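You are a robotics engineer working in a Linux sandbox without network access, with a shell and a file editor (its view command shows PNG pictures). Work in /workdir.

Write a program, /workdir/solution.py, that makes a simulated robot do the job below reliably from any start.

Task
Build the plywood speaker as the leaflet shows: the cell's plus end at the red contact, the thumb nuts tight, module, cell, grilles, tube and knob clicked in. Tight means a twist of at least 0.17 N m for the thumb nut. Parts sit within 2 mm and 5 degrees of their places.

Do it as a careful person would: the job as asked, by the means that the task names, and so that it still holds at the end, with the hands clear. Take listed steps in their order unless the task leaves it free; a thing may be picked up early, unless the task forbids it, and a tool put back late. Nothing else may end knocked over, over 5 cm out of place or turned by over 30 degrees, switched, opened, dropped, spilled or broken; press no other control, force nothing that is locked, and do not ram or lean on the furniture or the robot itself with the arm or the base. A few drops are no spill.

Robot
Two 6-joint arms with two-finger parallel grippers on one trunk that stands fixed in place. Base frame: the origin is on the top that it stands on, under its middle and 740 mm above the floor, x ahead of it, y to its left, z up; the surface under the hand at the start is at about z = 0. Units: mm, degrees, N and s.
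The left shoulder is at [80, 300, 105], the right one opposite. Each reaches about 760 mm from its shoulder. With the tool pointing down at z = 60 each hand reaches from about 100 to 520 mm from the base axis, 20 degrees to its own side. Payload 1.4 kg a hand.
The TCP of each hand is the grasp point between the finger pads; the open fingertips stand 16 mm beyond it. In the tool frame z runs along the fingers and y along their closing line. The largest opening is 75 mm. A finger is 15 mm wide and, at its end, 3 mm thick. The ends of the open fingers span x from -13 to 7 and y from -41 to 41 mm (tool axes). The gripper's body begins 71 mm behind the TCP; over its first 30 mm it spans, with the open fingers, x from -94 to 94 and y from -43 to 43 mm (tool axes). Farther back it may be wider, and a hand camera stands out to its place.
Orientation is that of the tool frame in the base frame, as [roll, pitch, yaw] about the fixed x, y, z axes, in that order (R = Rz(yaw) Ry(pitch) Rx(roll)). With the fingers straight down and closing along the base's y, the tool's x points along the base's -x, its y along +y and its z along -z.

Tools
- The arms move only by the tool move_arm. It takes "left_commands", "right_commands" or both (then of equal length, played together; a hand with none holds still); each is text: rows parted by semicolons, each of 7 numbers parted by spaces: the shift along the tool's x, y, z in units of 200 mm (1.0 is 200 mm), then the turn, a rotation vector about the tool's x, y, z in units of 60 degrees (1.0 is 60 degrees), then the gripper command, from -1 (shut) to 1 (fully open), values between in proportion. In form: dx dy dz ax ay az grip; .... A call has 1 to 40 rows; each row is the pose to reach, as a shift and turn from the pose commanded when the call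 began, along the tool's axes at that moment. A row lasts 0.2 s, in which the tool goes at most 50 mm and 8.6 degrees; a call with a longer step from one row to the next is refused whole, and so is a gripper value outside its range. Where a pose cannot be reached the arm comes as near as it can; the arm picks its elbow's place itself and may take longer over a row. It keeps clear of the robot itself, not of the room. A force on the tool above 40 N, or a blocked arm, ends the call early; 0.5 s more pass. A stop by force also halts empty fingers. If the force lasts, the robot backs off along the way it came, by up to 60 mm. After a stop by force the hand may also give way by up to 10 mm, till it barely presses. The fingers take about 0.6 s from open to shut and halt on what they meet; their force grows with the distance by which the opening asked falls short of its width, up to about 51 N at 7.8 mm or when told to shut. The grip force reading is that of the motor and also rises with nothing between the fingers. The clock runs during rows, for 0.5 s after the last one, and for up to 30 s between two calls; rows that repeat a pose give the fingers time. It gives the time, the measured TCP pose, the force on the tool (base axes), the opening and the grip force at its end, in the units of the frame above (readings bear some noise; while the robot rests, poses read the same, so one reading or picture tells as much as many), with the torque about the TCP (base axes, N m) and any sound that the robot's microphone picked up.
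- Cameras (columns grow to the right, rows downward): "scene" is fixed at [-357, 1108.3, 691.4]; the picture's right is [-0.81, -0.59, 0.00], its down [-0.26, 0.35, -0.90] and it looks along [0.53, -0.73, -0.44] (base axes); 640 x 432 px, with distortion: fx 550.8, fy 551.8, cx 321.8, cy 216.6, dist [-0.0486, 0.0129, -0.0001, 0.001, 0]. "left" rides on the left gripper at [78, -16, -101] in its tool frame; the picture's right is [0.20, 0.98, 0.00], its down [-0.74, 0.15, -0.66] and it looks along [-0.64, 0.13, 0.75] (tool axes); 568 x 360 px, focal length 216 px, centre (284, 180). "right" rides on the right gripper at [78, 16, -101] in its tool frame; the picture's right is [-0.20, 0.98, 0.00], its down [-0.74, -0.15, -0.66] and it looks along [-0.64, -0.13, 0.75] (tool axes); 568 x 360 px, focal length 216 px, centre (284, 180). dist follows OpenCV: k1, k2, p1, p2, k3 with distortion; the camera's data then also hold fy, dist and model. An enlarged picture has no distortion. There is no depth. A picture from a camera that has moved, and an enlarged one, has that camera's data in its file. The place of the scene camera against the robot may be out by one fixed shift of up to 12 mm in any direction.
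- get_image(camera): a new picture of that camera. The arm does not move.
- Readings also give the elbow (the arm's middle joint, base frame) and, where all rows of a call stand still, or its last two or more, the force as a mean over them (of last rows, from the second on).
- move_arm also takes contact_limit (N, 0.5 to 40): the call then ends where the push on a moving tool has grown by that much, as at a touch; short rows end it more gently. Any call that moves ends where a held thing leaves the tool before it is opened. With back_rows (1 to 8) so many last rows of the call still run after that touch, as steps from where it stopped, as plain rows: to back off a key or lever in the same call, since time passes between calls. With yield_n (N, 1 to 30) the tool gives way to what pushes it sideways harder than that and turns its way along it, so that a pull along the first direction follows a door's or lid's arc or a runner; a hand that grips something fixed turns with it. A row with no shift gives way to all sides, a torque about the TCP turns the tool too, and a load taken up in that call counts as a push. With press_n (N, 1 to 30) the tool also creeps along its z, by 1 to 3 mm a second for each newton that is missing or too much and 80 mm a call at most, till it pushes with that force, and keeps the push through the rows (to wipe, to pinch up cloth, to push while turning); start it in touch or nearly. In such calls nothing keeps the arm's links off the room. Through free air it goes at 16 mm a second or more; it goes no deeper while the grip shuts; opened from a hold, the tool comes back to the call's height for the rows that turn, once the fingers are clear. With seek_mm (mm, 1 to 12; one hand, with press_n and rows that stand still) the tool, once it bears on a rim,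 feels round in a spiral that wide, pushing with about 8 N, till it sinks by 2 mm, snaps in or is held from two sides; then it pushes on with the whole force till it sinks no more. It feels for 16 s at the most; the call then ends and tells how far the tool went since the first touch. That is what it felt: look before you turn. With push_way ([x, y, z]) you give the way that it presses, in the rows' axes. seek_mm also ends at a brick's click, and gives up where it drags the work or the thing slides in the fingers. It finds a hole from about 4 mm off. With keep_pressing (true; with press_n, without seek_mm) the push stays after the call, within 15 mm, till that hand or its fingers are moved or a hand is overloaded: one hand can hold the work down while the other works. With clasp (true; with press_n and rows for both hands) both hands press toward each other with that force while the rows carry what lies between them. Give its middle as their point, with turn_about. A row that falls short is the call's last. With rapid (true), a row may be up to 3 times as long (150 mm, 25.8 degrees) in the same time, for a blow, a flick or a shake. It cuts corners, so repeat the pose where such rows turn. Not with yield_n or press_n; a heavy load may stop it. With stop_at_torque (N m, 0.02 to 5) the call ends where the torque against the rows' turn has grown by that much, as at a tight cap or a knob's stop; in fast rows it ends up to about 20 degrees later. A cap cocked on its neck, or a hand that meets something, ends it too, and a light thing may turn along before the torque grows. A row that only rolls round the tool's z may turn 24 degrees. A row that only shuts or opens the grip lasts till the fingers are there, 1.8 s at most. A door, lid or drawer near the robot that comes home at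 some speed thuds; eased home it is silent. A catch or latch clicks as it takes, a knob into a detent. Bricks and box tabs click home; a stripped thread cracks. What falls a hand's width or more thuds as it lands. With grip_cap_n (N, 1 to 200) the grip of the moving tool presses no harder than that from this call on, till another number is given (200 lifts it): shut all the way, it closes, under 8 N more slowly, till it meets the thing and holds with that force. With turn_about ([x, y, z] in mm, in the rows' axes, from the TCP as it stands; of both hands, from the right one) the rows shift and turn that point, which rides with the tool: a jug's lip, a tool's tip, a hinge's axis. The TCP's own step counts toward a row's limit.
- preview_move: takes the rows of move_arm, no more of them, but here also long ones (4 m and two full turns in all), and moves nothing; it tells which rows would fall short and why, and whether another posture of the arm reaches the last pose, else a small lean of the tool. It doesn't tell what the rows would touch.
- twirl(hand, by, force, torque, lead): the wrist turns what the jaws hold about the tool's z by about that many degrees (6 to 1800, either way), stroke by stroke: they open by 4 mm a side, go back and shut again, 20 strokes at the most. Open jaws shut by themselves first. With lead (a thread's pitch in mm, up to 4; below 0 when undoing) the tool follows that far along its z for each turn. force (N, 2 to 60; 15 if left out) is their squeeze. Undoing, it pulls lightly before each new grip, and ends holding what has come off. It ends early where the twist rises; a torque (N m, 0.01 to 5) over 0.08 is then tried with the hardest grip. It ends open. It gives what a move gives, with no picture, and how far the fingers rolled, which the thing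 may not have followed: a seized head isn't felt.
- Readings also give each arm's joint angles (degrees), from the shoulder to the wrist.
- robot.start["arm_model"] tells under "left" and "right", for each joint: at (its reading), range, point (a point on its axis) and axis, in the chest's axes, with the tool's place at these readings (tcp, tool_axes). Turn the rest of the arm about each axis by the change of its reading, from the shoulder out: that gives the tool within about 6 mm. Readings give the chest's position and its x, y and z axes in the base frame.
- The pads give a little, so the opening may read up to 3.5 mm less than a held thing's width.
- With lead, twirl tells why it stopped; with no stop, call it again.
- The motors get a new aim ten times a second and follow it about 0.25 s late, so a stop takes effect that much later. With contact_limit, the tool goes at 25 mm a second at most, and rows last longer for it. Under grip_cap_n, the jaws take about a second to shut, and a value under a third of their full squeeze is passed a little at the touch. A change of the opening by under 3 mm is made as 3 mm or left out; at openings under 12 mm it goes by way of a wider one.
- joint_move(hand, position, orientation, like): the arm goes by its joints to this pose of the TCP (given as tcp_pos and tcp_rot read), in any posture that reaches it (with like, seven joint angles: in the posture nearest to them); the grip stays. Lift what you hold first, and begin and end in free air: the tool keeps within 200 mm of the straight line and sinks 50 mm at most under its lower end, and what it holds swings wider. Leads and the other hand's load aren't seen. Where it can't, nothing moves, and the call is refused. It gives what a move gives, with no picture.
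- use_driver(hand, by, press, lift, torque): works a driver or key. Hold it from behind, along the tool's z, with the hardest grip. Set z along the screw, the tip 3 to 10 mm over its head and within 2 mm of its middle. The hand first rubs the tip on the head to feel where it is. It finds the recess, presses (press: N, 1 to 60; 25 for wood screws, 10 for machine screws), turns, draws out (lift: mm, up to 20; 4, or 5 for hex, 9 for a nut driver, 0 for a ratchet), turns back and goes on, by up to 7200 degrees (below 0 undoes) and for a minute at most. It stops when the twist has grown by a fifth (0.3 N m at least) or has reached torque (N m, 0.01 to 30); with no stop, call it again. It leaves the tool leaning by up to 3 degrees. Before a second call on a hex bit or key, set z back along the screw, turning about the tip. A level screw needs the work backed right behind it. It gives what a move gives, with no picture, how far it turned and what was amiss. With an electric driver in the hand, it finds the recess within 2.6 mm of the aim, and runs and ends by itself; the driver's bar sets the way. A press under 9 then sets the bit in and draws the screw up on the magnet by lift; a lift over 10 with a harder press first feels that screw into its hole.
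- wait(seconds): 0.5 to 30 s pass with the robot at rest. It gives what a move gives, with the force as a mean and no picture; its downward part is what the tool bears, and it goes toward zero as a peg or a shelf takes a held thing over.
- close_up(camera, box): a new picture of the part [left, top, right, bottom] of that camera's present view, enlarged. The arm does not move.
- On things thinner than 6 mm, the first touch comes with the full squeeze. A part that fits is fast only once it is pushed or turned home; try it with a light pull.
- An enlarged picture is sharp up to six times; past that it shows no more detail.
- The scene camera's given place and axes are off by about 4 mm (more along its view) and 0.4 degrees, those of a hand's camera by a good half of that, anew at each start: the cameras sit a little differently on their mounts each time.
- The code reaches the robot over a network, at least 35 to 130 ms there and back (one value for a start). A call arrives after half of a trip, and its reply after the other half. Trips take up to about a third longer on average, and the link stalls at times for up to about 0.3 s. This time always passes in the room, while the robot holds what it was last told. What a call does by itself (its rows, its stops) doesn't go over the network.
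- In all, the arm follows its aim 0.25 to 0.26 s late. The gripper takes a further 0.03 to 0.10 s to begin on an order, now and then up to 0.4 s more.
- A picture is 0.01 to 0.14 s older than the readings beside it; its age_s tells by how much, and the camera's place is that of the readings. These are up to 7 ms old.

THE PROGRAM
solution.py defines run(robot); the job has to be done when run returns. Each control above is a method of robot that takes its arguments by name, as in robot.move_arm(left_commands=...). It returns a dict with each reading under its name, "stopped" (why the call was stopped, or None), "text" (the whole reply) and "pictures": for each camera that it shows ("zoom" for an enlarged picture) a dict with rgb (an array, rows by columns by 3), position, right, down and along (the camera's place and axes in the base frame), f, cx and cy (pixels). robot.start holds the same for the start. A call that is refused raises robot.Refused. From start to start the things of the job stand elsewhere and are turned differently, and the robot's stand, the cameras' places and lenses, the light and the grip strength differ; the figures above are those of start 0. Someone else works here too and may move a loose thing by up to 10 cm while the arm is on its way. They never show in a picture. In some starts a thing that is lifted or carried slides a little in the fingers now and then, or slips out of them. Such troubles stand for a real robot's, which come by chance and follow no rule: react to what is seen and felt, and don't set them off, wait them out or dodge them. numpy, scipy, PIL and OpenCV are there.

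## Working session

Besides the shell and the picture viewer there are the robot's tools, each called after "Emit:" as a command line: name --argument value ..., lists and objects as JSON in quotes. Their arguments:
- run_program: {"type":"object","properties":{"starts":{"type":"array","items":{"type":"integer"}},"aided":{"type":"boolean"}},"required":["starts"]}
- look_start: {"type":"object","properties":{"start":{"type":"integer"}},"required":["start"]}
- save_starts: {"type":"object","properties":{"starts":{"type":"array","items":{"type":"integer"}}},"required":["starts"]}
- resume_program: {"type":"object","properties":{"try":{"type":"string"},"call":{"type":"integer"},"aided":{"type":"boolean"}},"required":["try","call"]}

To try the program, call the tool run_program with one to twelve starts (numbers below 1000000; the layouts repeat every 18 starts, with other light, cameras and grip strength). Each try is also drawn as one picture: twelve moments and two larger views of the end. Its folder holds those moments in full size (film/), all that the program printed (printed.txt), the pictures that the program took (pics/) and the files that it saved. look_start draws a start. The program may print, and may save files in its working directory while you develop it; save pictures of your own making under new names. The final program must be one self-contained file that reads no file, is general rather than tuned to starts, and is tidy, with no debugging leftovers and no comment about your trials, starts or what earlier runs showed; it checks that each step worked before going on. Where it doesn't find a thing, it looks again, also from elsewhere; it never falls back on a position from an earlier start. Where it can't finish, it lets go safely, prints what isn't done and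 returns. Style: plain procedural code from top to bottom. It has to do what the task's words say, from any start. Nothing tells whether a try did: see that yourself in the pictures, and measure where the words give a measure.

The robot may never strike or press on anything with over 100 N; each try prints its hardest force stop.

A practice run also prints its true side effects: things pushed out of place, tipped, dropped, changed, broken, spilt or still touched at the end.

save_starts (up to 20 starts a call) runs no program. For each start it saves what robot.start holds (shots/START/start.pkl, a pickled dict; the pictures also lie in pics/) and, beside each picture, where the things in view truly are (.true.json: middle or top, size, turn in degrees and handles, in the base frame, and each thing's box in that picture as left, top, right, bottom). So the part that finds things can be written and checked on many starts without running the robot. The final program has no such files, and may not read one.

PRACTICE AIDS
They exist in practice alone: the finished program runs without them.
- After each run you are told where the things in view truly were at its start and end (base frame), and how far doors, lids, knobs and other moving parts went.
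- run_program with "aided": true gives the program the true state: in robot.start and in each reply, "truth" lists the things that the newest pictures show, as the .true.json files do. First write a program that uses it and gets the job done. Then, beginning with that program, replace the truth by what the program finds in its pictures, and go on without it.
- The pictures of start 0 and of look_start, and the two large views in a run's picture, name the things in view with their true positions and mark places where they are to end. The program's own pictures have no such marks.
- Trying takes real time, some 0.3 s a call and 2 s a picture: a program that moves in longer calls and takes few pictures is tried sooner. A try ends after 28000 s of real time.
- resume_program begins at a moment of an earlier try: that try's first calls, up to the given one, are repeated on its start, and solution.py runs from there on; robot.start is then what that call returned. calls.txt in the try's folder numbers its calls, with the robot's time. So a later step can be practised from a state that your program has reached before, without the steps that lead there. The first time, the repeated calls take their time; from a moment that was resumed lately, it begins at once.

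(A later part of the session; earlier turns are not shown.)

View /workdir/v/a.png

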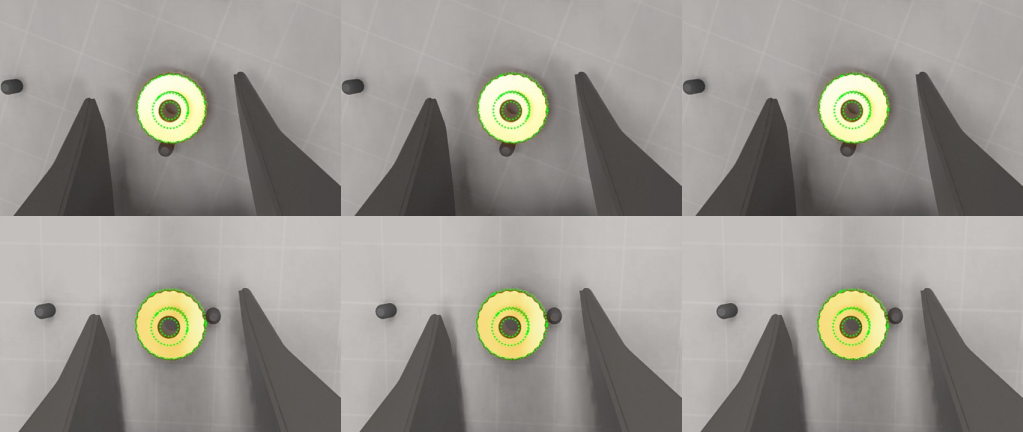

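```bash
cd /workdir; cat src/s70_plan.py; cat src/s50_move.py
```

```text
# ---------------------------------------------------------------- choosing grips

def grips(points, lead, width, turns=(0,), tilts=(0, -15, 15, -30, 30), frame=np.eye(3), cost=0):
    """Tool poses in a thing's frame that have one of the points lead mm beyond the TCP."""
    return [SimpleNamespace(pose=pose(frame, point) @ tool((0, 0, 0), turn, tilt) @ shift(z=-lead), width=width,
                            cost=cost + abs(tilt) / 20 + norm(np.subtract(point, points[0])) / 10 * (len(points) > 2))
            for point in points for turn in turns for tilt in tilts]


STEEP = [side * tilt for tilt in (46, 56, 66, 90, 120, 135, 150, 178) for side in (-1, 1)]
SWAY = {"driver": (11, 22), "grille": (11, 22), "knob": (11, 22), "nut": (8, 16), "tube": (7, 14)}
GRIPS = {
    "cabinet": grips([(0, -49, -7), (0, 49, -7)], 9, 6, (0, 180), (0, -15, 15)),
    "cell": grips([(0, 0, 0), (0, 0, -20), (0, 0, 20)], 11, 18, (0, 180), (0, -8, 8, -16, 16, -30, 30), ry(-90))
    + grips([(0, 0, 0), (0, 0, -20), (0, 0, 20)], 13.2, 18, (0, 180), (0, -10, 10), ry(-90), cost=8)
    + grips([(0, 0, 0)], 12, 65, (90, 270), (0,), ry(-90)),
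    "module": grips([(-1.5, 0, 8.5)], 12.5, 12.8, (0,), (0, 15)) + grips([(1, 0, 8.5)], 12.5, 12.8, (180,), (0, -13, 15))
    + grips([(0, 0, 28)], 11, 6, range(0, 360, 45), (0, -15, 15), cost=9),
    "partition": grips([(0, 0, -8)], 10, 4, (90,))
    + [grip for end in (-1, 1) for lead, tilts in ((13.9, (0,)), (14.6, (-12, 12)))
       for grip in grips([(0, y * end, -22.85) for y in (36, 26, 16)], lead, 45.7, (90 * end,), tilts, ry(90))],
    "panel": grips([(0, -19.6, -2.5)], 13, 64.8, (0, 180), (0, -12, 12))
    + grips([(0, -19.6, -2.5)], 14.5, 64.8, (0, 180), (1,)),
    "nut": grips([(0, 0, -5)], 10, 21.6) + grips([(0, 0, -5)], 12, 21.6, tilts=STEEP),
    "driver": grips([(0, 0, -3)], 13.8, 52, tilts=(0,)) + grips([(0, 0, -3)], 9, 52, tilts=np.r_[-95:-19:15, 20:96:15])
    + grips([(0, 0, -28)], 11, 32, tilts=STEEP[6:]),
    "grille": grips([(0, 0, -5)], 12.5, 59, tilts=(0,)) + grips([(0, 0, -5)], 13.8, 59, tilts=(-18, 18)),
    "tube": grips([(0, 0, -3.5)], 15, 30, tilts=(0,)) + grips([(0, 0, -3.5)], 15.5, 30, tilts=(-15, 15))
    + grips([(0, 0, -3.5)], 12, 30, tilts=STEEP[:8]) + grips([(0, 0, -20)], 11, 22.4, tilts=STEEP[8:]),
    "knob": grips([(0, 0, -7)], 11, 22) + grips([(0, 0, -7)], 12, 22, tilts=STEEP),
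}


def alike(kind):
    """The turns about its own z that leave a thing as it was."""
    period = KINDS[kind][1] or (5 if kind == "cell" else 10)
    return np.array([pose(rz(a)) for a in range(0, 360, period)])


def best_pose(arm, solids, poses, gap, lift, shunned=()):
    """The cost and the best of these tool poses, each to be reached from lift mm above it."""
    q, above = joints_for(arm, poses), joints_for(arm, shift(z=lift) @ poses)
    margin = np.minimum(room(q), room(above))
    lean = np.degrees(np.arccos(np.clip(-poses[:, 2, 2], -1, 1)))
    costs = lean / 8 + np.maximum(16 - margin, 0) / 3 + np.abs(q[:, 5]) / 100
    costs += sum(6 * (norm(q - failed, axis=1) < 25) for failed in shunned)
    costs[(margin < 2.5) | (lean > 50)] = np.inf
    order, points, best = np.argsort(costs), hand_points(gap), (np.inf, None)
    line_of_sight = np.linspace([6, 0, 2], arm.mount[:3, 3], 14)
    for batch in np.array_split(order, len(order) // 6 + 1):
        if costs[batch[0]] >= best[0]:
            break
        totals = costs[batch] + np.maximum(6 - clearances(solids, shift(z=6) @ poses[batch], points, 8), 0)
        totals[clearances(solids, poses[batch], points, 8) < -0.5] = np.inf
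        totals += np.clip(6 - clearances(solids, poses[batch], line_of_sight, 8, 0), 0, 7)
        own = np.array([min(own_gap(arm.hand, joints[k], points) for joints in (q, above)) for k in batch])
        totals += np.where(own < 1, np.inf, np.maximum(15 - own, 0) ** 2 / 12)
        if totals.min() < best[0]:
            best = (totals.min(), poses[batch[totals.argmin()]])
    return best


def ways_to_grip(w, thing, places, lift, keys=None):
    """For each hand and grip that suit the thing at one of these poses: the cost and the tool's pose."""
    solids, ways = obstacles(w, [thing]), {}
    poses = (np.array(places)[:, None] @ alike(thing.kind)).reshape(-1, 4, 4)
    for hand, k in keys or itertools.product(SIDE, range(len(GRIPS[thing.kind]))):
        grip = GRIPS[thing.kind][k]
        cost, T = best_pose(w.arms[hand], solids, poses @ grip.pose, grip.width + 4, lift, thing.shunned)
        if cost < np.inf:
            ways[hand, k] = (cost + grip.cost, T)
    return ways


def way_to_put(w, thing, places, lift):
    """The cost, and the pose to give the thing in the hand, for putting it at one of these poses."""
    arm = w.arms[thing.frame]
    poses = (np.array(places)[:, None] @ alike(thing.kind)).reshape(-1, 4, 4) @ inv(thing.pose)
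    cost, T = best_pose(arm, obstacles(w), poses, arm.gap + 7, lift, thing.shunned)
    return cost, None if T is None else T @ thing.pose


def free_gap(solids, kind, T):
    """How far a thing at pose T stays from all that stands higher than the mat."""
    shape = SHAPES[kind]
    points = np.vstack([shape["points"][::2]] + shape["corners"])
    placed = apply(T, points)
    lowest = placed[:, 2].min()
    points = np.vstack([placed, np.c_[placed[:, :2], np.full(len(placed), lowest + 3)]]) - T[:3, 3]
    tall = [solid for solid in solids if solid[1][2] > lowest + 3]
    return clearances(tall, shift(*T[:3, 3])[None], points, 30, 0)[0]


def resting_places(w, thing, near, rest):
    """Free spots on the mat where the thing may be set down between two grips, the nearest first."""
    board, solids = w.marks["board"].pose, obstacles(w, [thing])
    tilt, height = rest
    if thing.kind == "cabinet":
        spots, yaws, least = np.mgrid[-130:-89:20, -80:81:20], range(0, 360, 15), 8
    else:
        spots, yaws, least = np.mgrid[-120:121:30, -315:316:35], range(0, 360, 45) if tilt or KINDS[thing.kind][1] else (0,), 16
    spots = sorted(spots.reshape(2, -1).T, key=lambda spot: norm(apply(board, [*spot, 0])[:2] - near[:2]))
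    for x, y in spots:
        for yaw in yaws:
            T = board @ pose(tipped(thing.kind, yaw, tilt), (x, y, height))
            if free_gap(solids, thing.kind, T) > least:
                yield T


def swayed(kind, T):
    """Poses near T from which the thing settles to T when it is let go."""
    corners, tilts = np.vstack(SHAPES[kind]["corners"]), SWAY.get(kind, ())
    poses = [pose(rz(a) @ ry(tilt) @ rz(-a) @ T[:3, :3], T[:3, 3]) for a in range(0, 360, 30) for tilt in tilts]
    poses += [T @ pose(ry(30))] if kind in ("driver", "tube") and abs(T[2, 2]) < 0.5 else []
    return [T] + [shift(z=apply(T, corners)[:, 2].min() - apply(U, corners)[:, 2].min()) @ U for U in poses]


def plans_by_a_stop(w, thing, takes, puts, near):
    """Plans that set the thing down upright on its way, to be taken anew as its place needs it."""
    plans = []
    for stop in itertools.islice(resting_places(w, thing, near, mat_rests(thing.kind)[0]), 150):
        second = min([way[0] + puts[key][0] for key, way in ways_to_grip(w, thing, [stop], 12, puts).items()], default=0)
        if second:
            stops = swayed(thing.kind, stop)
            plans += [(takes[key][0] + way[0] + second + 10, key, stops)
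                      for key, way in ways_to_grip(w, thing, stops, 12, takes).items()]
        if len({id(plan[2]) for plan in plans}) > 11:
            break
    return plans


def plans_to_better(w, thing, takes, rest):
    """Plans that only get the thing to this way of resting, at a spot where it is easier to take."""
    here, plans = pose_of(w, thing), []
    near = np.array([300, np.clip(here[1, 3], -200, 200)])
    for stop in itertools.islice(resting_places(w, thing, near, rest), 0, 330, 3):
        ways = ways_to_grip(w, thing, swayed(thing.kind, stop), 12, takes) if norm(stop - here) > 15 else {}
        onward = ways_to_grip(w, thing, [stop], 12) if ways else {}
        rest_of_way = min([way[0] + 20 * GRIPS[thing.kind][key[1]].cost for key, way in onward.items()], default=999)
        plans += [(takes[key][0] + way[0] + rest_of_way, key, swayed(thing.kind, stop)) for key, way in ways.items()]
        if len({id(plan[2]) for plan in plans}) > 11:
            break
    return plans


def plan_move(w, thing, goals, lift):
    """The hand, grip and tool pose for taking a thing, and the poses of a stop on its way if it needs one."""
    here = pose_of(w, thing)
    takes = ways_to_grip(w, thing, [here], 12)
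    puts = ways_to_grip(w, thing, goals, lift)
    if not takes:
        raise Gone(thing)
    if not puts:
        raise Trouble(f"no grip reaches the {thing.kind}'s place")
    plans = [(takes[key][0] + puts[key][0], key, None) for key in takes if key in puts]
    if thing.kind == "partition":
        plans = plans or [(way[0], key, None) for key, way in takes.items()]
    elif min([plan[0] for plan in plans], default=np.inf) > 14:
        plans += plans_by_a_stop(w, thing, takes, puts, (here[:3, 3] + goals[0][:3, 3]) / 2)
    for rest in sorted(mat_rests(thing.kind)):
        if not plans and rest[0] < angle_between(here[:3, 2], [0, 0, 1]) + 15:
            plans = plans_to_better(w, thing, takes, rest)
    if not plans:
        raise Trouble(f"no way to take the {thing.kind} to its place")
    cost, key, stops = min(plans, key=lambda plan: plan[0])
    return SimpleNamespace(hand=key[0], grip=GRIPS[thing.kind][key[1]], tool=takes[key][1], stops=stops, cost=cost)
# ---------------------------------------------------------------- room for the hand

PULSE_GAIN = np.array([0.42, 0.6, 0.65, 0.48, 0.38, 0.52])
PULSE_SCATTER = np.array([0.06, 0.1, 0.12, 0.11, 0.05, 0.1])


def surroundings_shape():
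    """The table, the arms' feet and the camera pole."""
    s = new_shape()
    add_box(s, (-400, 1000), (-1000, 1000), (-200, 0), edges=False)
    add_round(s, 0, 55, 500, 45)
    for hand in SIDE:
        add_round(s, 0, 40, 140, 40, *shoulder(hand)[:2])
    return s


def beside_board_shape():
    """Space kept free round the board, for the leaflet that leans behind it and for what lies at its ends."""
    s = new_shape()
    add_solid(s, [(x, y, z) for x, z in ((192, -11), (360, 250), (400, -11)) for y in (-230, 200)])
    heap = np.array([(10, 366), (-55, 366), (-150, 410), (-215, 480), (-215, 660), (75, 660), (75, 440)])
    add_solid(s, [(*(size * (point - [-50, 540]) + [-50, 540]), z) for point in heap for size, z in ((1, -11), (1, 25), (0.7, 100))])
    add_box(s, (-120, 185), (-660, -378), (-11, 28), edges=False)
    return s


def unseen_shape():
    s = new_shape()
    add_box(s, (100, 700), (-700, 700), (0, 100), edges=False)
    return s


SURROUNDINGS, BESIDE_BOARD, UNSEEN = surroundings_shape(), beside_board_shape(), unseen_shape()


def obstacles(w, without=()):
    """The convex solids that stand about, as bounds and planes in the base frame."""
    placed = [(SURROUNDINGS, np.eye(4))]
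    placed += [(BESIDE_BOARD, w.marks["board"].pose)] if w.surveyed else [(UNSEEN, np.eye(4))]
    placed += [(SHAPES[thing.kind], pose_of(w, thing)) for thing in w.things
               if thing.frame not in SIDE and not any(thing is other for other in without)]
    solids = []
    for shape, T in placed:
        for planes, corners in zip(shape["solids"], shape["corners"]):
            corners = apply(T, corners)
            solids.append((corners.min(0), corners.max(0), planes @ inv(T)))
    return solids


def hand_points(gap):
    """Points all over the gripper and its camera, in the tool's frame."""
    points = []
    for z in (16, 13, 10, 6, 2, -3, -8, -14, -20, -27, -35, -44):
        back = np.interp(-z, [-16, 6, 27, 45], [-4.5, -22.9, -49, -66])
        thick = np.interp(-z, [-16, 11.1, 44], [2.9, 7.7, 20.8])
        for part in np.linspace(0, 1, int((7 - back) / 7) + 2):
            outside = thick + part * (min(thick, 5) - thick)
            points += [(7 + part * (back - 7), side * (gap / 2 + y), z) for side in (-1, 1) for y in (0, outside)]
    points += [(x, y, -52) for x in np.linspace(-98, 14, 9) for y in np.linspace(-62, 62, 9)]
    points += [(x, y, z) for x in (-92, 14) for y in (-62, 0, 62) for z in (-75, -100)]
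    points += [(x, y, z) for x in (-76, -12) for y in (-25, 25) for z in (-130, -170, -200)]
    points += [(x, y, z) for x in (45, 80, 106) for y in (-30, 0, 30) for z in (-94, -125)]
    return np.array(points, float)


def clearances(solids, poses, points, cap=25.0, doubt=0.04):
    """For each tool pose, how far the points stay from the solids, less an allowance for their lever."""
    placed = (points @ poses[:, :3, :3].transpose(0, 2, 1) + poses[:, None, :3, 3]).reshape(-1, 3)
    gaps = np.full(len(placed), cap + 10.0)
    low, high = placed.min(0) - cap, placed.max(0) + cap
    for first, last, planes in solids:
        if (first < high).all() and (last > low).all():
            near = np.flatnonzero(placed[:, 2] < last[2] + cap)
            near = near[((placed[near, :2] > first[:2] - cap) & (placed[near, :2] < last[:2] + cap)).all(1)]
            gaps[near] = np.minimum(gaps[near], (placed[near] @ planes[:, :3].T + planes[:, 3]).max(1, initial=-99))
    allowance = doubt * np.maximum(norm(points, axis=1) - 25, 0)
    return np.minimum((gaps.reshape(len(poses), -1) - allowance).min(1), cap)


def own_gap(hand, q, points):
    """How far the hand stays from the arm's own foot, shoulder and upper arm, and from the other arm when parked."""
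    T = shift(*-shoulder(hand)[:2]) @ forward(hand, q)
    body, camera = apply(T, points[points[:, 0] < 40]), apply(T, [92, -16 * SIDE[hand], -110])
    swing = rz(-SIDE[hand] * q[0])
    upper, to_camera = swing @ ry(q[1])[:, 2], camera - swing @ [20, 0, 105]
    across = np.vstack([body, camera]) * [1, -SIDE[hand], 1]
    return min((np.abs(body) - [37, 95, 73]).max(1).min(),
               np.maximum(np.hypot(body[:, 0], body[:, 1]) - 60, body[:, 2] - 130).min(),
               max(math.hypot(*camera[:2]) - 69, camera[2] - 144),
               norm(to_camera - upper * np.clip(to_camera @ upper, 0, UPPER_ARM)) - 49,
               np.maximum(555 - across[:, 1], across[:, 0] - 320).min())


def carried_points(arm):
    points = hand_points(arm.gap)
    if arm.held is None:
        return points
    shape = SHAPES[arm.held.kind]
    return np.vstack([points, apply(arm.held.pose, np.vstack([shape["points"][::3]] + shape["corners"]))])


# ---------------------------------------------------------------- moving

def send(w, hand, aims, **options):
    """Play joint aims as rows of move_arm. Returns the reason of a stop, or None."""
    arm, steps, stride = w.arms[hand], [], 3 if options.get("rapid") else 1
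    for before, aim in zip([arm.aim] + aims, aims):
        move = to_vector(inv(forward(hand, before)) @ forward(hand, aim))
        n = int(max(norm(move[:3]) / 46, norm(move[3:]) / 8.2) / stride) + 1
        steps += [np.clip(before + (aim - before) * (k + 1) / n, LOWEST + 0.3, HIGHEST - 0.3) for k in range(n)]
    while steps:
        rows, start, turn = [], inv(forward(hand, arm.aim)), np.zeros(3)
        while steps and len(rows) < 40 and norm(turn) < 240:
            arm.aim = steps.pop(0)
            move = to_vector(start @ forward(hand, arm.aim))
            turn = move[3:] * (1 - 360 / norm(move[3:])) if norm(move[3:] - turn) > 180 else move[3:]
            rows.append(np.r_[move[:3] / 200, turn / 60, arm.grip])
        text = "; ".join(" ".join(f"{value:.6f}" for value in row) for row in rows)
        reading = take_reading(w, call(w, "move_arm", **{hand + "_commands": text}, **options))
        if reading["stopped"] or "out of reach" in reading["text"]:
            arm.aim, arm.sure = arm.q, False
            return reading["stopped"] or "the arm cannot get there"
    return None


def at_rest(arm, q):
    """The aim at which the joints have no urge to leave q."""
    return q + (arm.drag[0] - arm.drag[1]) / 2


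def resync(w, hand):
    """After a stop the commanded pose is not known: command it anew, in free air."""
    arm = w.arms[hand]
    arm.aim = np.clip(at_rest(arm, arm.q), LOWEST + 0.3, HIGHEST - 0.3)
    T = forward(hand, arm.aim)
    angles = Rotation.from_matrix(T[:3, :3]).as_euler("xyz", degrees=True)
    take_reading(w, call(w, "joint_move", hand=hand, position=T[:3, 3].tolist(), orientation=angles.tolist(),
                         like=np.insert(arm.q, 2, 0).tolist()))
    arm.sure = True


def eased(n):
    """So many shares of a way that starts and ends softly."""
    speeds = np.minimum(np.minimum(np.arange(n) + 0.6, n - 0.7 - np.arange(n)), 1.8)
    return np.cumsum(speeds) / speeds.sum()


def follow(w, hand, path, extra=0.0, **options):
    """Go through these joint angles, one a row, leading each joint by its friction."""
    arm, aims, trend = w.arms[hand], [], np.zeros(6)
    first, play = arm.q, arm.play
    for step, q in zip(np.diff([first] + path, axis=0), path):
        trend = np.clip(trend + step / 0.3, -1, 1)
        aims.append(at_rest(arm, q) + trend * arm.drag.mean(0) + extra)
    stopped = send(w, hand, aims + [aims[-1], aims[-1], at_rest(arm, path[-1])], **options)
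    if stopped:
        return stopped
    short = path[-1] - arm.q
    for step in np.diff([first + short] + path, axis=0):
        play = np.clip(play + step / BACKLASH, -1, 1)
    arm.play = play
    for j in np.flatnonzero((np.abs(path[-1] - path[max(len(path) - 5, 0)]) > 0.8) & arm.sure & (not options)):
        arm.drag[int(trend[j] < 0), j] += 0.3 * np.clip(short[j] * trend[j], -0.6, 0.6)
    return None


def glide(w, hand, way, pace=36.0):
    """Go softly to each of these joint angles in turn."""
    path, way = [], [np.clip(q, LOWEST + 1, HIGHEST - 1) for q in way]
    for a, b in zip([w.arms[hand].q] + way, way):
        length = norm(np.diff([forward(hand, a + (b - a) * part)[:3, 3] for part in (0, 0.5, 1)], axis=0), axis=1).sum()
        turn = max(np.abs(b - a).max(), norm(to_vector(inv(forward(hand, a)) @ forward(hand, b))[3:]))
        path += [a + (b - a) * part for part in eased(int(max(length / pace, turn / 7)) + 3)]
    stopped = follow(w, hand, path)
    if stopped:
        raise Trouble(stopped)


def straight(w, hand, T, pace=25.0):
    """Move the tool along a straight line to its true pose T."""
    arm = w.arms[hand]
    goal = joints_for(arm, T)
    if room(goal) < 0.5:
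        raise Trouble("out of reach")
    glide(w, hand, [goal], pace)


def raised(arm, q, height):
    """Joint angles with the tool so much higher: straight up while that can be, then by the shoulder.

    Close to the arm's own foot the way slants outward."""
    lifts, T, points = np.linspace(0, height, 12), forward(arm.hand, q), hand_points(arm.gap)
    outward = T[:2, 3] - shoulder(arm.hand)[:2]
    for slant in (0, 0.25, 0.5) if height > 17 and norm(outward) < 170 else (0,):
        ways = inverse(arm.hand, np.array([shift(*(outward / norm(outward) * slant * z), z) for z in lifts]) @ T)
        if own_gap(arm.hand, ways[-1], points) > 10:
            break
    k = int(np.cumprod(room(ways[1:]) > min(2, room(q))).sum())
    reach = norm(forward(arm.hand, ways[k])[:2, 3] - shoulder(arm.hand)[:2]) - 20
    return ways[k] - [0, math.degrees((height - lifts[k]) / max(reach, 150)), 0, 0, 0, 0]


def rise(w, hand, height, pace=25.0):
    arm = w.arms[hand]
    glide(w, hand, [raised(arm, arm.q, height)], pace)
    if not arm.sure:
        resync(w, hand)


def way_to(w, hand, goal):
    """How much room the best way to these joint angles lacks, and its corners.

    It leads up and over whatever stands between; where that is not enough it also swings out from the robot."""
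    arm, solids = w.arms[hand], obstacles(w)
    points, levels = carried_points(arm), [true_tool(arm, q)[2, 3] for q in (arm.q, goal)]
    choices = []
    for out in (0, 40, 80, 120):
        for level in np.arange(min(levels), max(levels) + 150, 14):
            a, b = (raised(arm, q, level - z) if level > z + 3 else q for q, z in zip((arm.q, goal), levels))
            corners = [a] + [joints_for(arm, shift(x=out) @ true_tool(arm, q)) for q in (a, b) if out] + [b]
            way = np.vstack([np.linspace(p, q, int(np.abs(q - p).max() / 2.5) + 3) for p, q in zip(corners, corners[1:])])
            if out and room(way).min() < 2:
                continue
            gaps = clearances(solids, np.array([true_tool(arm, q) for q in way]), points)
            own = [own_gap(hand, q, points) for q in way]
            needed = min(16, 2 + 0.25 * norm(true_tool(arm, a)[:2, 3] - true_tool(arm, b)[:2, 3]) + 0.2 * abs(a[5] - b[5]))
            lack = max(needed - gaps.min(), 0) + 0.2 * max(min(own[0], own[-1], 8) - min(own), 0)
            choices.append((lack, [q for q in corners if q is not arm.q and q is not goal] + [goal]))
            if lack == 0:
                break
        best = min(choices, key=lambda choice: choice[0])
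        if best[0] < 8:
            break
    return best


def travel(w, hand, goal):
    arm = w.arms[hand]
    if not arm.sure:
        resync(w, hand)
    glide(w, hand, way_to(w, hand, goal)[1], 38 if arm.held is None else 30)


def settle(w, hand, T, tolerance, point=(0, 0, 10), levers=(0.6, 0.6, 0.5)):
    """Bring a point of the tool to where it is at pose T, by short pulses on the joints that do most good.

    The levers say how many mm of error a degree about each base axis is worth."""
    arm = w.arms[hand]
    J = jacobian(hand, arm.q)
    J[:3] += np.cross(np.radians(J[3:].T), T[:3, :3] @ point).T
    J *= np.array([1, 1, 0.6, *levers])[:, None] / tolerance
    misses = []
    for _ in range(12):
        miss = J @ (joints_for(arm, T) - arm.q)
        misses.append(norm(miss))
        if misses[-1] < 1 or len(misses) > 5 and min(misses[-5:]) > 0.9 * min(misses[:-5]) and misses[-1] < 1.3 * min(misses):
            break
        choices = []
        for used in itertools.product((False, True), repeat=6):
            want = np.linalg.solve((J * used).T @ (J * used) + 0.05 * np.eye(6), (J * used).T @ miss)
            choices.append((norm(miss - J @ want) ** 2 + 0.5 * norm(J * used * PULSE_SCATTER) ** 2, want))
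        want = min(choices[1:], key=lambda choice: choice[0])[1]
        way, before = np.sign(want), arm.q
        want = want - arm.errors[PLAY] * (way - arm.play) * np.abs(way)
        if np.abs(want).max() > 1.5:
            straight(w, hand, T)
            continue
        kick = 1.5 * way * np.where(way > 0, *arm.drag) + want / PULSE_GAIN
        stopped = send(w, hand, [np.where(way, before + kick, at_rest(arm, before)), at_rest(arm, before + want)])
        if stopped:
            raise Trouble(stopped)
        for j in np.flatnonzero(way):
            short = (want[j] - arm.q[j] + before[j]) * way[j] / PULSE_GAIN[j] / 1.5
            arm.drag[int(way[j] < 0), j] += 0.5 * np.clip(short, -0.4, 0.4)
        arm.drag = np.clip(arm.drag, DRAG - 0.7, DRAG + 0.9)
    return misses[-1] < 1


def open_to(w, hand, gap, **options):
    """Set the fingers' opening, the arm holding still."""
    arm = w.arms[hand]
    arm.grip = float(np.clip(gap / 37.5 - 1, -1, 1))
    return send(w, hand, [arm.aim] * 2, **options)
```

```bash
cd /workdir; sed -n 1,135p runs/050_start115/log.txt | cut -c1-220
```

```text
[657] SAVED 07 call 657 t 900.4
[657] ===== nut t=900 wall 2018
[657] PLAN nut (242 -302 26) right cost 0.1 lean 0 stop None t=900
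[658] travel left (239.7 369.6 161.2) q (-19 -6 103 87 91 -9) miss (0.1 -0.2 -0.1 0.2 0.1 -0.0)
[659] travel right (243.6 -302.5 63.3) q (1 -10 127 59 90 -3) miss (-0.1 -0.8 -0.2 -0.1 0.0 -0.4)
[660] fit#1 board z1.0 e0.95 c0.95 n108 s3.1 d (0.4 -1.2 2.7) (0.6 -0.4 -0.0)
[661] fit#2 nut z3.6 e0.07 c0.00 n8 s4.3 d (18.5 9.2 2.2) (-0.3 -0.0 -0.0)
[661] fit#3 nut z3.6 e0.08 c0.00 n7 s2.4 d (1.6 5.7 0.1) (0.0 0.0 0.0)
[661] PRINT trouble: the nut is not where it was
[664]  travel right (210.6 -302.5 141.5) q (1 -31 122 71 90 -3) miss (-0.2 -0.5 -0.0 0.1 -0.3 0.0)
[665]  fit#4 speaker z1.0 e0.88 c1.00 n108 s1.2 d (-1.4 -0.5 0.1) (0.0 0.1 -0.3)
[665]  fit#5 board z1.0 e0.73 c0.86 n219 s4.2 d (-0.8 -1.4 3.1) (0.7 -0.1 -0.1)
[669]  fit#6 speaker z1.0 e0.88 c1.00 n109 s0.9 d (-0.5 -0.0 -0.2) (-0.0 0.1 0.2)
[669]  fit#7 board z1.0 e0.73 c0.85 n219 s3.8 d (-1.2 -0.7 2.5) (0.7 -0.1 0.1)
[670]  fit#8 nut z3.6 e0.43 c1.00 n80 s1.7 d (1.2 0.5 -1.6) (1.5 0.3 -1.8)
[670]  best_rest tilt 50 -> 180
[670]  fit#9 nut z3.6 e0.77 c0.98 n127 s0.8 d (0.6 0.2 -0.6) (0.0 -0.3 0.0)
[670]  fit#10 nut z3.6 e0.77 c0.98 n127 s0.9 d (-0.3 -0.1 -0.1) (-0.0 -0.0 0.0)
[671]  fit#11 speaker z1.0 e0.88 c1.00 n108 s1.1 d (-0.3 0.3 -0.5) (-0.1 0.1 0.3)
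[671]  fit#12 board z1.0 e0.74 c0.84 n220 s3.9 d (-1.2 -0.5 2.6) (0.6 -0.0 0.2)
[671] FOUND nut (260.5 -233.0 11.2) tilt 180 merit 0.76
[671] PLAN nut (261 -233 11) right cost 87.0 lean 30 stop (368 -102 22) t=912
[672] travel right (264.6 -232.1 59.8) q (24 26 100 82 93 -9) miss (-0.0 -0.0 0.0 0.4 0.1 -0.1)
[673] fit#13 speaker z1.0 e0.92 c1.00 n62 s2.8 d (2.7 0.5 -0.4) (0.2 -0.3 0.3)
[673] fit#14 board z1.0 e0.94 c1.00 n164 s1.1 d (-0.2 -0.7 0.0) (0.0 -0.2 0.0)
[674] fit#15 nut z3.6 e0.69 c0.71 n109 s2.3 d (1.6 -0.6 -2.9) (-1.3 -1.6 0.0)
[674] best_rest tilt 178 -> 178
[674] fit#16 nut z3.6 e0.70 c0.71 n110 s1.2 d (0.2 -0.0 -1.6) (-0.1 0.1 -0.0)
[674] fit#17 nut z3.6 e0.68 c0.71 n107 s2.8 d (-0.6 0.1 -0.1) (-0.2 -0.2 0.0)
[675] settle True tol 1.5 (-0.5 -0.1 1.0) (0.2 0.2 -0.2)
[676] fit#18 board z1.0 e0.90 c1.00 n143 s1.2 d (-0.9 0.0 -0.0) (0.1 -0.1 0.2)
[677] fit#19 nut z3.6 e0.68 c0.77 n107 s2.2 d (0.4 0.0 -2.8) (-1.2 -1.2 -0.0)
[677] best_rest tilt 178 -> 180
[677] fit#20 nut z3.6 e0.62 c0.77 n99 s1.3 d (0.2 -0.0 -1.8) (0.1 0.2 -0.0)
[677] fit#21 nut z3.6 e0.61 c0.77 n98 s2.2 d (-0.2 0.1 -0.1) (-0.1 -0.1 0.0)
[683] settle False tol 0.8 (-3.1 -1.9 11.5) (-0.7 0.6 0.0)
[683] TRACE goal (24 30 103 76 94 -8) (0.0 -1.2 -0.6 2.5 0.3 0.2) (0.0 -1.2 -0.6 2.5 0.2 0.2) (0.1 -1.1 -0.6 2.6 0.4 0.2) (0.1 -1.1 -0.6 2.5 0.3 0.2) (0.1 -1.1 -0.6 2.5 0.4 0.2) (0.1 -1.0 -0.6 2.6 0.4 0.2)
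[683] PRINT trouble: the fingers do not get to the nut
[685] PLAN nut (261 -233 11) right cost 89.0 lean 30 stop (368 -102 22) t=957
[686] travel right (256.7 -226.7 56.6) q (56 -30 152 46 119 -110) miss (0.2 0.8 0.1 -1.2 -0.1 -0.3)
[687] fit#22 speaker z1.0 e0.93 c1.00 n93 s2.5 d (1.9 -0.6 1.0) (0.3 -0.0 0.4)
[687] fit#23 board z1.0 e0.92 c1.00 n84 s1.5 d (-0.9 -0.6 -0.3) (0.2 0.2 0.1)
[688] fit#24 nut z3.6 e0.72 c0.71 n114 s2.4 d (0.2 0.5 -3.0) (2.0 -0.5 0.0)
[688] best_rest tilt 178 -> 179
[688] fit#25 nut z3.6 e0.73 c0.70 n118 s2.3 d (-0.4 0.8 -2.8) (2.1 0.2 0.0)
[688] fit#26 nut z3.6 e0.62 c0.70 n100 s1.4 d (0.4 -0.5 -0.1) (-0.2 -0.4 -0.0)
[690] settle True tol 1.5 (-0.2 1.0 -0.5) (0.1 0.1 0.1)
[691] fit#27 speaker z1.0 e0.92 c1.00 n82 s2.6 d (-1.6 0.6 -0.5) (-0.1 0.3 0.7)
[691] fit#28 board z1.0 e0.89 c1.00 n70 s2.1 d (-1.3 0.9 -0.6) (0.2 0.2 0.3)
[692] fit#29 nut z3.6 e0.67 c0.52 n109 s1.1 d (0.1 0.6 -1.2) (-0.7 -0.7 -0.0)
[692] best_rest tilt 179 -> 179
[692] fit#30 nut z3.6 e0.67 c0.52 n107 s0.8 d (0.2 0.0 -1.0) (-0.5 -1.0 -0.0)
[692] fit#31 nut z3.6 e0.63 c0.52 n103 s1.4 d (-0.0 -0.2 -0.1) (-0.2 -0.3 -0.0)
[692] PRINT trouble: the nut is not where it was
[695]  travel right (212.1 -302.7 138.8) q (1 -30 123 71 90 -3) miss (-0.2 0.7 -0.1 0.0 -0.3 -0.1)
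[696]  fit#32 speaker z1.0 e0.87 c1.00 n105 s0.9 d (-0.0 -0.6 0.4) (-0.0 0.1 -0.0)
[696]  fit#33 board z1.0 e0.74 c0.90 n216 s3.9 d (-0.5 -1.2 3.0) (0.6 -0.1 -0.0)
[700]  fit#34 speaker z1.0 e0.89 c1.00 n106 s1.1 d (-0.4 -0.1 -0.4) (-0.1 0.2 -0.0)
[700]  fit#35 board z1.0 e0.74 c0.86 n219 s3.7 d (-0.9 -0.8 2.4) (0.6 0.0 0.1)
[701]  fit#36 nut z3.6 e0.41 c1.00 n72 s1.5 d (0.8 0.3 -0.9) (2.7 -2.1 -1.6)
[701]  best_rest tilt 48 -> 180
[701]  fit#37 nut z3.6 e0.75 c0.98 n124 s0.8 d (0.5 0.2 -0.6) (-0.1 -0.1 0.0)
[701]  fit#38 nut z3.6 e0.76 c0.98 n125 s0.9 d (-0.4 -0.1 -0.1) (-0.1 -0.0 0.0)
[702]  fit#39 speaker z1.0 e0.88 c1.00 n105 s1.4 d (-0.2 -0.0 -0.6) (-0.1 0.3 0.0)
[702]  fit#40 board z1.0 e0.75 c0.85 n220 s3.9 d (-0.9 -0.7 2.5) (0.7 0.1 0.2)
[702] FOUND nut (261.2 -233.1 11.2) tilt 180 merit 0.74
[702] PLAN nut (261 -233 11) right cost 89.4 lean 30 stop (368 -102 22) t=997
[703] travel right (261.6 -239.6 54.0) q (-13 1 132 59 63 60) miss (-0.1 0.9 0.3 -0.8 0.2 -0.0)
[704] fit#41 board z1.0 e0.96 c1.00 n86 s1.2 d (-0.5 -0.7 -0.6) (-0.1 -0.1 -0.2)
[705] fit#42 nut z3.6 e0.64 c0.99 n102 s1.2 d (-0.2 0.4 -1.5) (1.4 1.8 -0.0)
[705] best_rest tilt 178 -> 179
[705] fit#43 nut z3.6 e0.64 c0.99 n103 s1.1 d (-0.5 -0.0 -1.3) (0.6 1.4 0.0)
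[705] fit#44 nut z3.6 e0.61 c0.99 n100 s1.2 d (0.3 0.1 -0.1) (0.3 -0.1 -0.0)
[707] settle True tol 1.5 (0.9 0.1 0.9) (0.0 -0.7 -0.1)
[708] fit#45 board z1.0 e0.94 c1.00 n82 s1.3 d (0.0 -0.6 -0.7) (-0.1 -0.2 -0.2)
[709] fit#46 nut z3.6 e0.65 c1.00 n106 s1.1 d (0.0 0.3 -0.9) (1.6 0.5 -0.0)
[709] best_rest tilt 178 -> 179
[709] fit#47 nut z3.6 e0.65 c1.00 n104 s0.7 d (-0.1 0.2 -0.7) (1.4 0.2 0.0)
[709] fit#48 nut z3.6 e0.65 c1.00 n105 s1.2 d (0.1 0.0 -0.1) (0.3 -0.1 -0.0)
[715] settle False tol 0.8 (-2.3 1.6 2.9) (0.9 1.3 0.3)
[715] TRACE goal (-13 5 135 52 63 60) (-0.1 0.1 -0.3 1.4 -0.3 -0.2) (-0.2 0.2 -0.3 1.4 -0.4 -0.4) (0.0 0.1 -0.3 1.4 -0.4 -0.2) (-0.1 0.3 -0.3 1.4 -0.6 -0.4) (-0.0 0.3 -0.4 1.5 -0.5 -0.4) (0.0 0.7 -0.7 1.8 -0.5 -0.5)
[715] PRINT trouble: the fingers do not get to the nut
[717] PLAN nut (262 -233 11) right cost 92.6 lean 30 stop (368 -102 22) t=1041
[718] travel right (267.0 -230.8 54.4) q (25 27 100 81 94 -9) miss (0.3 0.5 0.5 -0.6 0.8 -0.1)
[719] fit#49 speaker z1.0 e0.92 c1.00 n45 s1.1 d (1.0 0.3 -0.4) (0.0 0.0 0.0)
[719] fit#50 board z1.0 e0.92 c1.00 n152 s1.0 d (-0.0 -0.6 -0.1) (-0.0 -0.2 -0.1)
[720] fit#51 nut z3.6 e0.70 c0.70 n113 s2.1 d (0.3 -0.8 -2.7) (-1.4 -1.2 -0.0)
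[720] best_rest tilt 178 -> 179
[720] fit#52 nut z3.6 e0.71 c0.70 n112 s2.1 d (0.6 -0.2 -2.7) (-0.5 -1.1 0.0)
[720] fit#53 nut z3.6 e0.65 c0.70 n105 s2.0 d (-0.6 0.2 -0.1) (0.0 -0.1 0.0)
[722] settle True tol 1.5 (-0.8 -0.1 -0.6) (-0.2 0.3 0.1)
[723] fit#54 board z1.0 e0.91 c1.00 n144 s0.9 d (-0.5 -0.2 -0.2) (0.0 -0.2 0.2)
[724] fit#55 nut z3.6 e0.64 c0.70 n103 s1.0 d (-0.2 -0.3 -1.2) (-0.9 1.3 -0.0)
[724] best_rest tilt 179 -> 179
[724] fit#56 nut z3.6 e0.66 c0.70 n106 s0.9 d (0.1 -0.2 -1.1) (-0.8 0.4 0.0)
[724] fit#57 nut z3.6 e0.63 c0.70 n101 s1.4 d (-0.2 0.1 -0.1) (-0.2 0.4 -0.0)
[730] settle False tol 0.8 (-3.2 -1.2 12.1) (-1.1 0.4 0.3)
[730] TRACE goal (24 30 102 76 93 -9) (0.4 -1.4 -0.5 2.5 0.6 0.5) (0.3 -1.3 -0.5 2.5 0.6 0.5) (0.4 -1.3 -0.6 2.5 0.6 0.6) (0.3 -1.3 -0.5 2.5 0.6 0.5) (0.4 -1.2 -0.6 2.6 0.6 0.5) (0.4 -1.1 -0.7 2.7 0.6 0.5)
[730] PRINT trouble: the fingers do not get to the nut
[732] PLAN nut (261 -233 11) right cost 94.8 lean 30 stop (368 -102 22) t=1082
[733] travel right (258.7 -227.6 57.8) q (56 -29 152 46 119 -111) miss (0.1 1.1 -0.0 -1.3 0.7 -0.6)
[734] fit#58 speaker z1.0 e0.94 c1.00 n88 s2.0 d (1.1 -0.6 0.5) (0.0 0.2 0.4)
[734] fit#59 board z1.0 e0.93 c1.00 n83 s1.3 d (-0.7 -0.6 -0.2) (0.1 0.1 0.1)
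[735] fit#60 nut z3.6 e0.73 c0.70 n118 s2.2 d (1.0 1.5 -2.7) (1.7 -1.2 -0.0)
[735] best_rest tilt 178 -> 178
[735] fit#61 nut z3.6 e0.73 c0.70 n115 s1.3 d (-0.1 0.2 -1.6) (0.1 0.4 0.0)
[735] fit#62 nut z3.6 e0.57 c0.69 n93 s1.9 d (0.6 -0.4 -0.1) (0.4 -0.6 -0.0)
[740] settle True tol 1.5 (0.6 -0.3 0.8) (0.1 -0.7 0.1)
[741] fit#63 speaker z1.0 e0.92 c1.00 n85 s2.2 d (-1.3 0.3 0.0) (-0.1 0.2 0.7)
[741] fit#64 board z1.0 e0.87 c1.00 n64 s1.6 d (-1.1 0.5 -0.4) (0.1 0.0 0.3)
[742] fit#65 nut z3.6 e0.68 c0.70 n111 s0.9 d (-0.4 -0.5 -1.0) (-1.3 -0.5 -0.0)
[742] best_rest tilt 179 -> 179
[742] fit#66 nut z3.6 e0.68 c0.70 n110 s0.6 d (0.3 0.2 -0.6) (0.3 -1.2 0.0)
[742] fit#67 nut z3.6 e0.64 c0.70 n104 s1.5 d (-0.0 -0.1 -0.1) (-0.0 -0.6 -0.0)
[750] settle False tol 0.8 (0.9 0.8 2.6) (0.3 -0.7 -0.1)
[750] TRACE goal (56 -26 158 36 119 -110) (0.5 0.6 -0.9 1.7 0.9 0.8) (0.5 1.0 -1.2 1.9 0.8 1.2) (-0.1 -0.4 -0.5 0.6 0.1 0.2) (0.2 0.9 -0.9 0.8 0.7 0.2) (0.1 1.4 -1.3 1.0 0.5 1.0) (0.2 -0.2 -0.3 0.3 0.5 0.3) (0.1 1.0 -1.1
[751] open_to 0 gap 20.2 force 54
[753]  fit#68 nut z3.6 e0.72 c0.76 n93 s0.7 d (0.3 -0.4 0.1) (0.2 -0.0 0.0)
[753]  fit#69 nut z3.6 e0.73 c0.76 n94 s1.2 d (0.3 -0.1 2.5) (0.1 -0.1 0.0)
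[753] held (-4.0 0.2 18.4) z (-0.508 -0.003 0.861) gap 20.2
[755] travel right (231.3 -206.3 50.4) q (50 -43 154 34 123 39) miss (-0.3 -0.6 0.3 -0.0 0.6 0.4)
[756] fit#70 speaker z1.0 e0.85 c0.50 n104 s2.3 d (-0.1 -0.2 -1.2) (-0.3 0.6 0.3)
[756] fit#71 board z1.0 e0.66 c1.00 n136 s8.1 d (-1.0 -3.6 -2.2) (-1.4 0.5 -1.8)
[757]  fit#72 nut z3.6 e0.69 c1.00 n88 s0.7 d (0.1 0.2 0.0) (-0.0 -0.3 -0.1)
[757]  fit#73 nut z3.6 e0.69 c1.00 n90 s1.7 d (0.2 0.2 4.0) (-0.0 -0.4 -0.0)
[757]  fit#74 nut z3.6 e0.69 c1.00 n88 s0.3 d (0.7 0.1 0.0) (-0.1 -1.0 -0.2)
[757] held (-4.1 0.2 18.3) z (-0.512 -0.002 0.859) gap 20.2
[758]    ! move_arm None ["right hand out of reach, approached as far as the arm can: row 3 (row 3: the arm would meet the robot's body; short by 4.0 mm and 0.0 degrees)"] 
[758] PRINT trouble: the arm cannot get there
[762] travel right (231.1 -203.5 50.2) q (50 -42 154 34 122 39) miss (0.1 0.2 -0.0 -0.3 0.1 -0.2)
[763] fit#75 speaker z1.0 e0.85 c0.50 n108 s2.6 d (1.6 -0.9 -0.6) (-0.2 0.6 -0.1)
[763] fit#76 board z1.0 e0.65 c1.00 n136 s8.3 d (-2.3 -3.3 -3.0) (-1.5 0.4 -1.5)
[764]  fit#77 nut z3.6 e0.68 c1.00 n88 s0.6 d (0.1 0.2 0.0) (-0.0 -0.2 -0.1)
[764]  fit#78 nut z3.6 e0.69 c1.00 n89 s1.7 d (0.2 0.3 4.0) (-0.0 -0.2 -0.0)
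[764]  fit#79 nut z3.6 e0.70 c1.00 n89 s0.3 d (0.5 0.1 0.0) (-0.1 -0.6 -0.3)
```

```bash
cd /workdir; cat src/s40_shapes.py | sed -n 1,151p
```

```text
# ---------------------------------------------------------------- the parts' shapes

def cabinet_shape(closed):
    """Origin in the middle of the rim; +x points to the red contact, +y to the cell's side."""
    s = new_shape()
    add_rectangle(s, -135, 135, -52, 52, 0, 3)
    add_rectangle(s, -135, 135, -52, 52, -52, 8)
    for a, b in CORNERS:
        add_line(s, (135 * a, 52 * b, -52), (135 * a, 52 * b, 0), 4)
        add_round(s, 5 * closed, 2.45, 13, 2.45, 123 * a, 40 * b)
    if closed:
        add_box(s, (-135, 135), (-52, 52), (-52, 5), edges=False)
        add_round(s, 5, 3, 16.5, 3, 0, -24, 1)
        add_panel_face(s, 5)
        return s
    add_box(s, (-135, 135), (-52, 52), (-52, -45.8), edges=False)
    add_box(s, (-12.8, 12.8), (-16, -10), (-45.7, -22.3), edges=False)
    add_rectangle(s, -12.8, 12.8, -16, -10, -22.3, 2)
    for a in (-1, 1):
        add_box(s, (-135, 135), (46 * a, 52 * a), (-52, 0), edges=False)
        add_box(s, (129 * a, 135 * a), (-52, 52), (-52, 0), edges=False)
        for z, step in ((0, 3), (-45.7, 8)):
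            add_line(s, (-116, 46 * a, z), (116, 46 * a, z), step)
            add_line(s, (129 * a, -33, z), (129 * a, 33, z), step)
        add_box(s, (34.4 * a, 36.5 * a), (12, 32), (-45.7, -26), edges=False)
        add_rectangle(s, 34.4 * a, 36.5 * a, 12, 32, -26, 2)
        for y in (12, 32):
            add_line(s, (35.4 * a, y, -45.7), (35.4 * a, y, -26), 3)
        add_circle(s, 19 * a, -34, -22, 3.5)
    for a, b in CORNERS:
        add_box(s, (117 * a, 129 * a), (34 * b, 46 * b), (-45.7, -0.2), edges=False)
        for end in ((117 * a, 46 * b, -0.2), (129 * a, 34 * b, -0.2), (117 * a, 34 * b, -45.7)):
            add_line(s, (117 * a, 34 * b, -0.2), end, 3)
        add_box(s, (38 * a, 50 * a), (41.6 * b, 46 * b), (-45.7, -1.2), edges=False)
        for x0, x1 in ((37.5, 39.7), (48.3, 50.5)):
            add_rectangle(s, x0 * a, x1 * a, 41.4 * b, 46 * b, -1, 2)
    return s


def add_panel_face(s, z):
    for a in (-1, 1):
        add_line(s, (-131, 52 * a, z), (131, 52 * a, z))
        add_line(s, (135 * a, -48, z), (135 * a, 48, z))
        add_circle(s, 84 * a, 0, z, 22.4)
    add_circle(s, 0, 22, z, 11.3)
    add_circle(s, 0, -24, z, 4.1, 1.5)


def panel_shape():
    s = new_shape()
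    add_box(s, (-135, 135), (-52, 52), (-5, 0), edges=False)
    add_panel_face(s, 0)
    add_rectangle(s, -135, 135, -52, 52, -5, 5)
    for a, b in CORNERS:
        add_circle(s, 123 * a, 40 * b, 0, 2.75, 1.2)
    return s


def turned_shape(outline, circles, step):
    """A round part from its outline and its circles, both as (z, radius), with the origin in its top."""
    s = new_shape()
    for upper, lower in zip(outline, outline[1:]):
        if upper[0] != lower[0]:
            add_round(s, *lower, *upper, step=step)
    for z, radius in circles:
        add_circle(s, 0, 0, z, radius, step)
    return s


def module_shape():
    """Origin in the top of the circuit board, under the shaft."""
    s = new_shape()
    add_box(s, (-24, 24), (-16, 16), (-1.6, 0), edges=False)
    for a in (-1, 1):
        add_line(s, (-22, 16 * a, 0), (22, 16 * a, 0), 1)
        add_line(s, (24 * a, -14, 0), (24 * a, 14, 0), 1)
        add_circle(s, 19 * a, -10, 0, 1.9, 0.8)
    add_box(s, (-6.4, 6.4), (-6.4, 6.4), (0, 12), step=1.5)
    add_round(s, 12, 3, 37, 3, step=1.5)
    add_box(s, (-21.7, -10.7), (4.4, 14.3), (0, 8.8), step=2)
    for x, y, radius, z in ((13.8, 8.9, 3.3, 12.1), (19, 0, 2.7, 8.5)):
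        add_round(s, 0, radius, z, radius, x, y)
        add_circle(s, x, y, z, radius, 1.2)
    return s


def partition_shape():
    s = new_shape()
    add_box(s, (-1.93, 1.93), (-45.2, 45.2), (-45.7, 0), step=2)
    return s


def board_shape():
    """The project board with its fixed holders; origin in the middle of the mat, x away from the robot."""
    s = new_shape()
    add_box(s, (-160, 160), (-360, 360), (-11, -1), edges=False)
    add_rectangle(s, -156, 156, -356, 356, 0, 5)
    add_rectangle(s, -159.7, 159.7, -359.3, 359.3, -1, 7)
    for y in (200, 260):
        add_box(s, (-50, 50), (y - 6.4, y + 6.4), (0, 11), step=4)
    for y in (200, 285):
        add_round(s, 0, 21, 7.4, 21, 108, y, 3)
        add_circle(s, 108, y, 7.4, 21, 3)
        add_circle(s, 108, y, 7.4, 16.6, 3)
    for y in (275, 315):
        for xs, height in (((-121, -99), 2), ((-121.5, -119), 11), ((-101, -98.5), 11)):
            add_box(s, xs, (y - 2.5, y + 2.5), (0, height), edges=False)
    for x, y in ((-115, -200), (-115, -255), (-60, -200), (-60, -255)):
        add_round(s, 0, 2.2, 5, 1.5, x, y, outline=False)
    add_box(s, (-126, -94), (181, 229), (0, 8), edges=False)
    add_box(s, (-4.3, 24.3), (-219.3, -190.7), (0, 9.4), step=4)
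    return s


def fingers_shape(gap):
    """The fingers, and the rail that they run on, in the tool's frame."""
    s = new_shape()
    for side in (-1, 1):
        inner, outer, back = (np.array(line) * [1, side, 1] + [0, side * gap / 2, 0] for line in FINGER_LINES)
        for line in (inner, outer, back):
            add_line(s, line[0], line[1], 1.5)
            add_line(s, line[1], line[2], 2)
        add_line(s, inner[0], outer[0], 0.6)
        add_line(s, inner[0], back[0], 1.5)
        add_solid(s, [line[k] for line in (inner, outer, back) for k in (0, 1)])
        add_solid(s, [line[k] for line in (inner, outer, back) for k in (1, 2)] + [back[2] + [-49, 0, -23]])
    add_box(s, (-98, 14), (-62, 62), (-90, -48), edges=False)
    return s


CORNERS = ((-1, -1), (-1, 1), (1, -1), (1, 1))
FINGER_LINES = (((7, 0, 16), (7, 0.27, 0), (7.7, 3.16, -50)),
                ((7, 2.87, 16), (7, 7.66, -11.1), (7.7, 20.8, -44)),
                ((-4.5, 0, 16), (-22.9, 0.27, -6), (-49, 3.16, -27)))
SHAPES = {
    "board": board_shape(),
    "cabinet": cabinet_shape(False),
    "speaker": cabinet_shape(True),
    "panel": panel_shape(),
    "module": module_shape(),
    "partition": partition_shape(),
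    "cell": turned_shape([(30.5, 9.1), (-32.3, 9.1)], [(30.5, 9.1), (14, 9.1), (-32.3, 9.1)], 1.0),
    "nut": turned_shape([(0, 10.3), (-0.8, 11), (-9.3, 11), (-9.3, 5.5), (-15, 5.5)],
                        [(0, 10.3), (0, 2.75), (-9.3, 11), (-9.8, 5.5), (-15, 5.5), (-15, 2.75)], 1.0),
    "driver": turned_shape([(0, 25.9), (-5.9, 25.9), (-5.9, 21), (-22, 16), (-34, 16)],
                           [(0, 25.9), (-5.9, 25.9), (0, 22.3), (-0.4, 18.9), (-22, 16), (-34, 16)], 2.0),
    "grille": turned_shape([(0, 29.5), (-10, 29.5)],
                           [(0, 29.5), (0, 29.45), (-9.7, 29.5), (0, 26.6), (0, 22.4), (0, 15.2), (0, 9.6)], 2.0),
    "tube": turned_shape([(0, 15), (-7, 15), (-7, 11.2), (-30, 11.2)], [(0, 15), (-7, 15), (0, 8.9)], 1.0),
    "knob": turned_shape([(0, 9.5), (-1.5, 11), (-16.5, 11)], [(0, 9.5), (-1.5, 11), (-16.5, 11)], 1.0),
}
```

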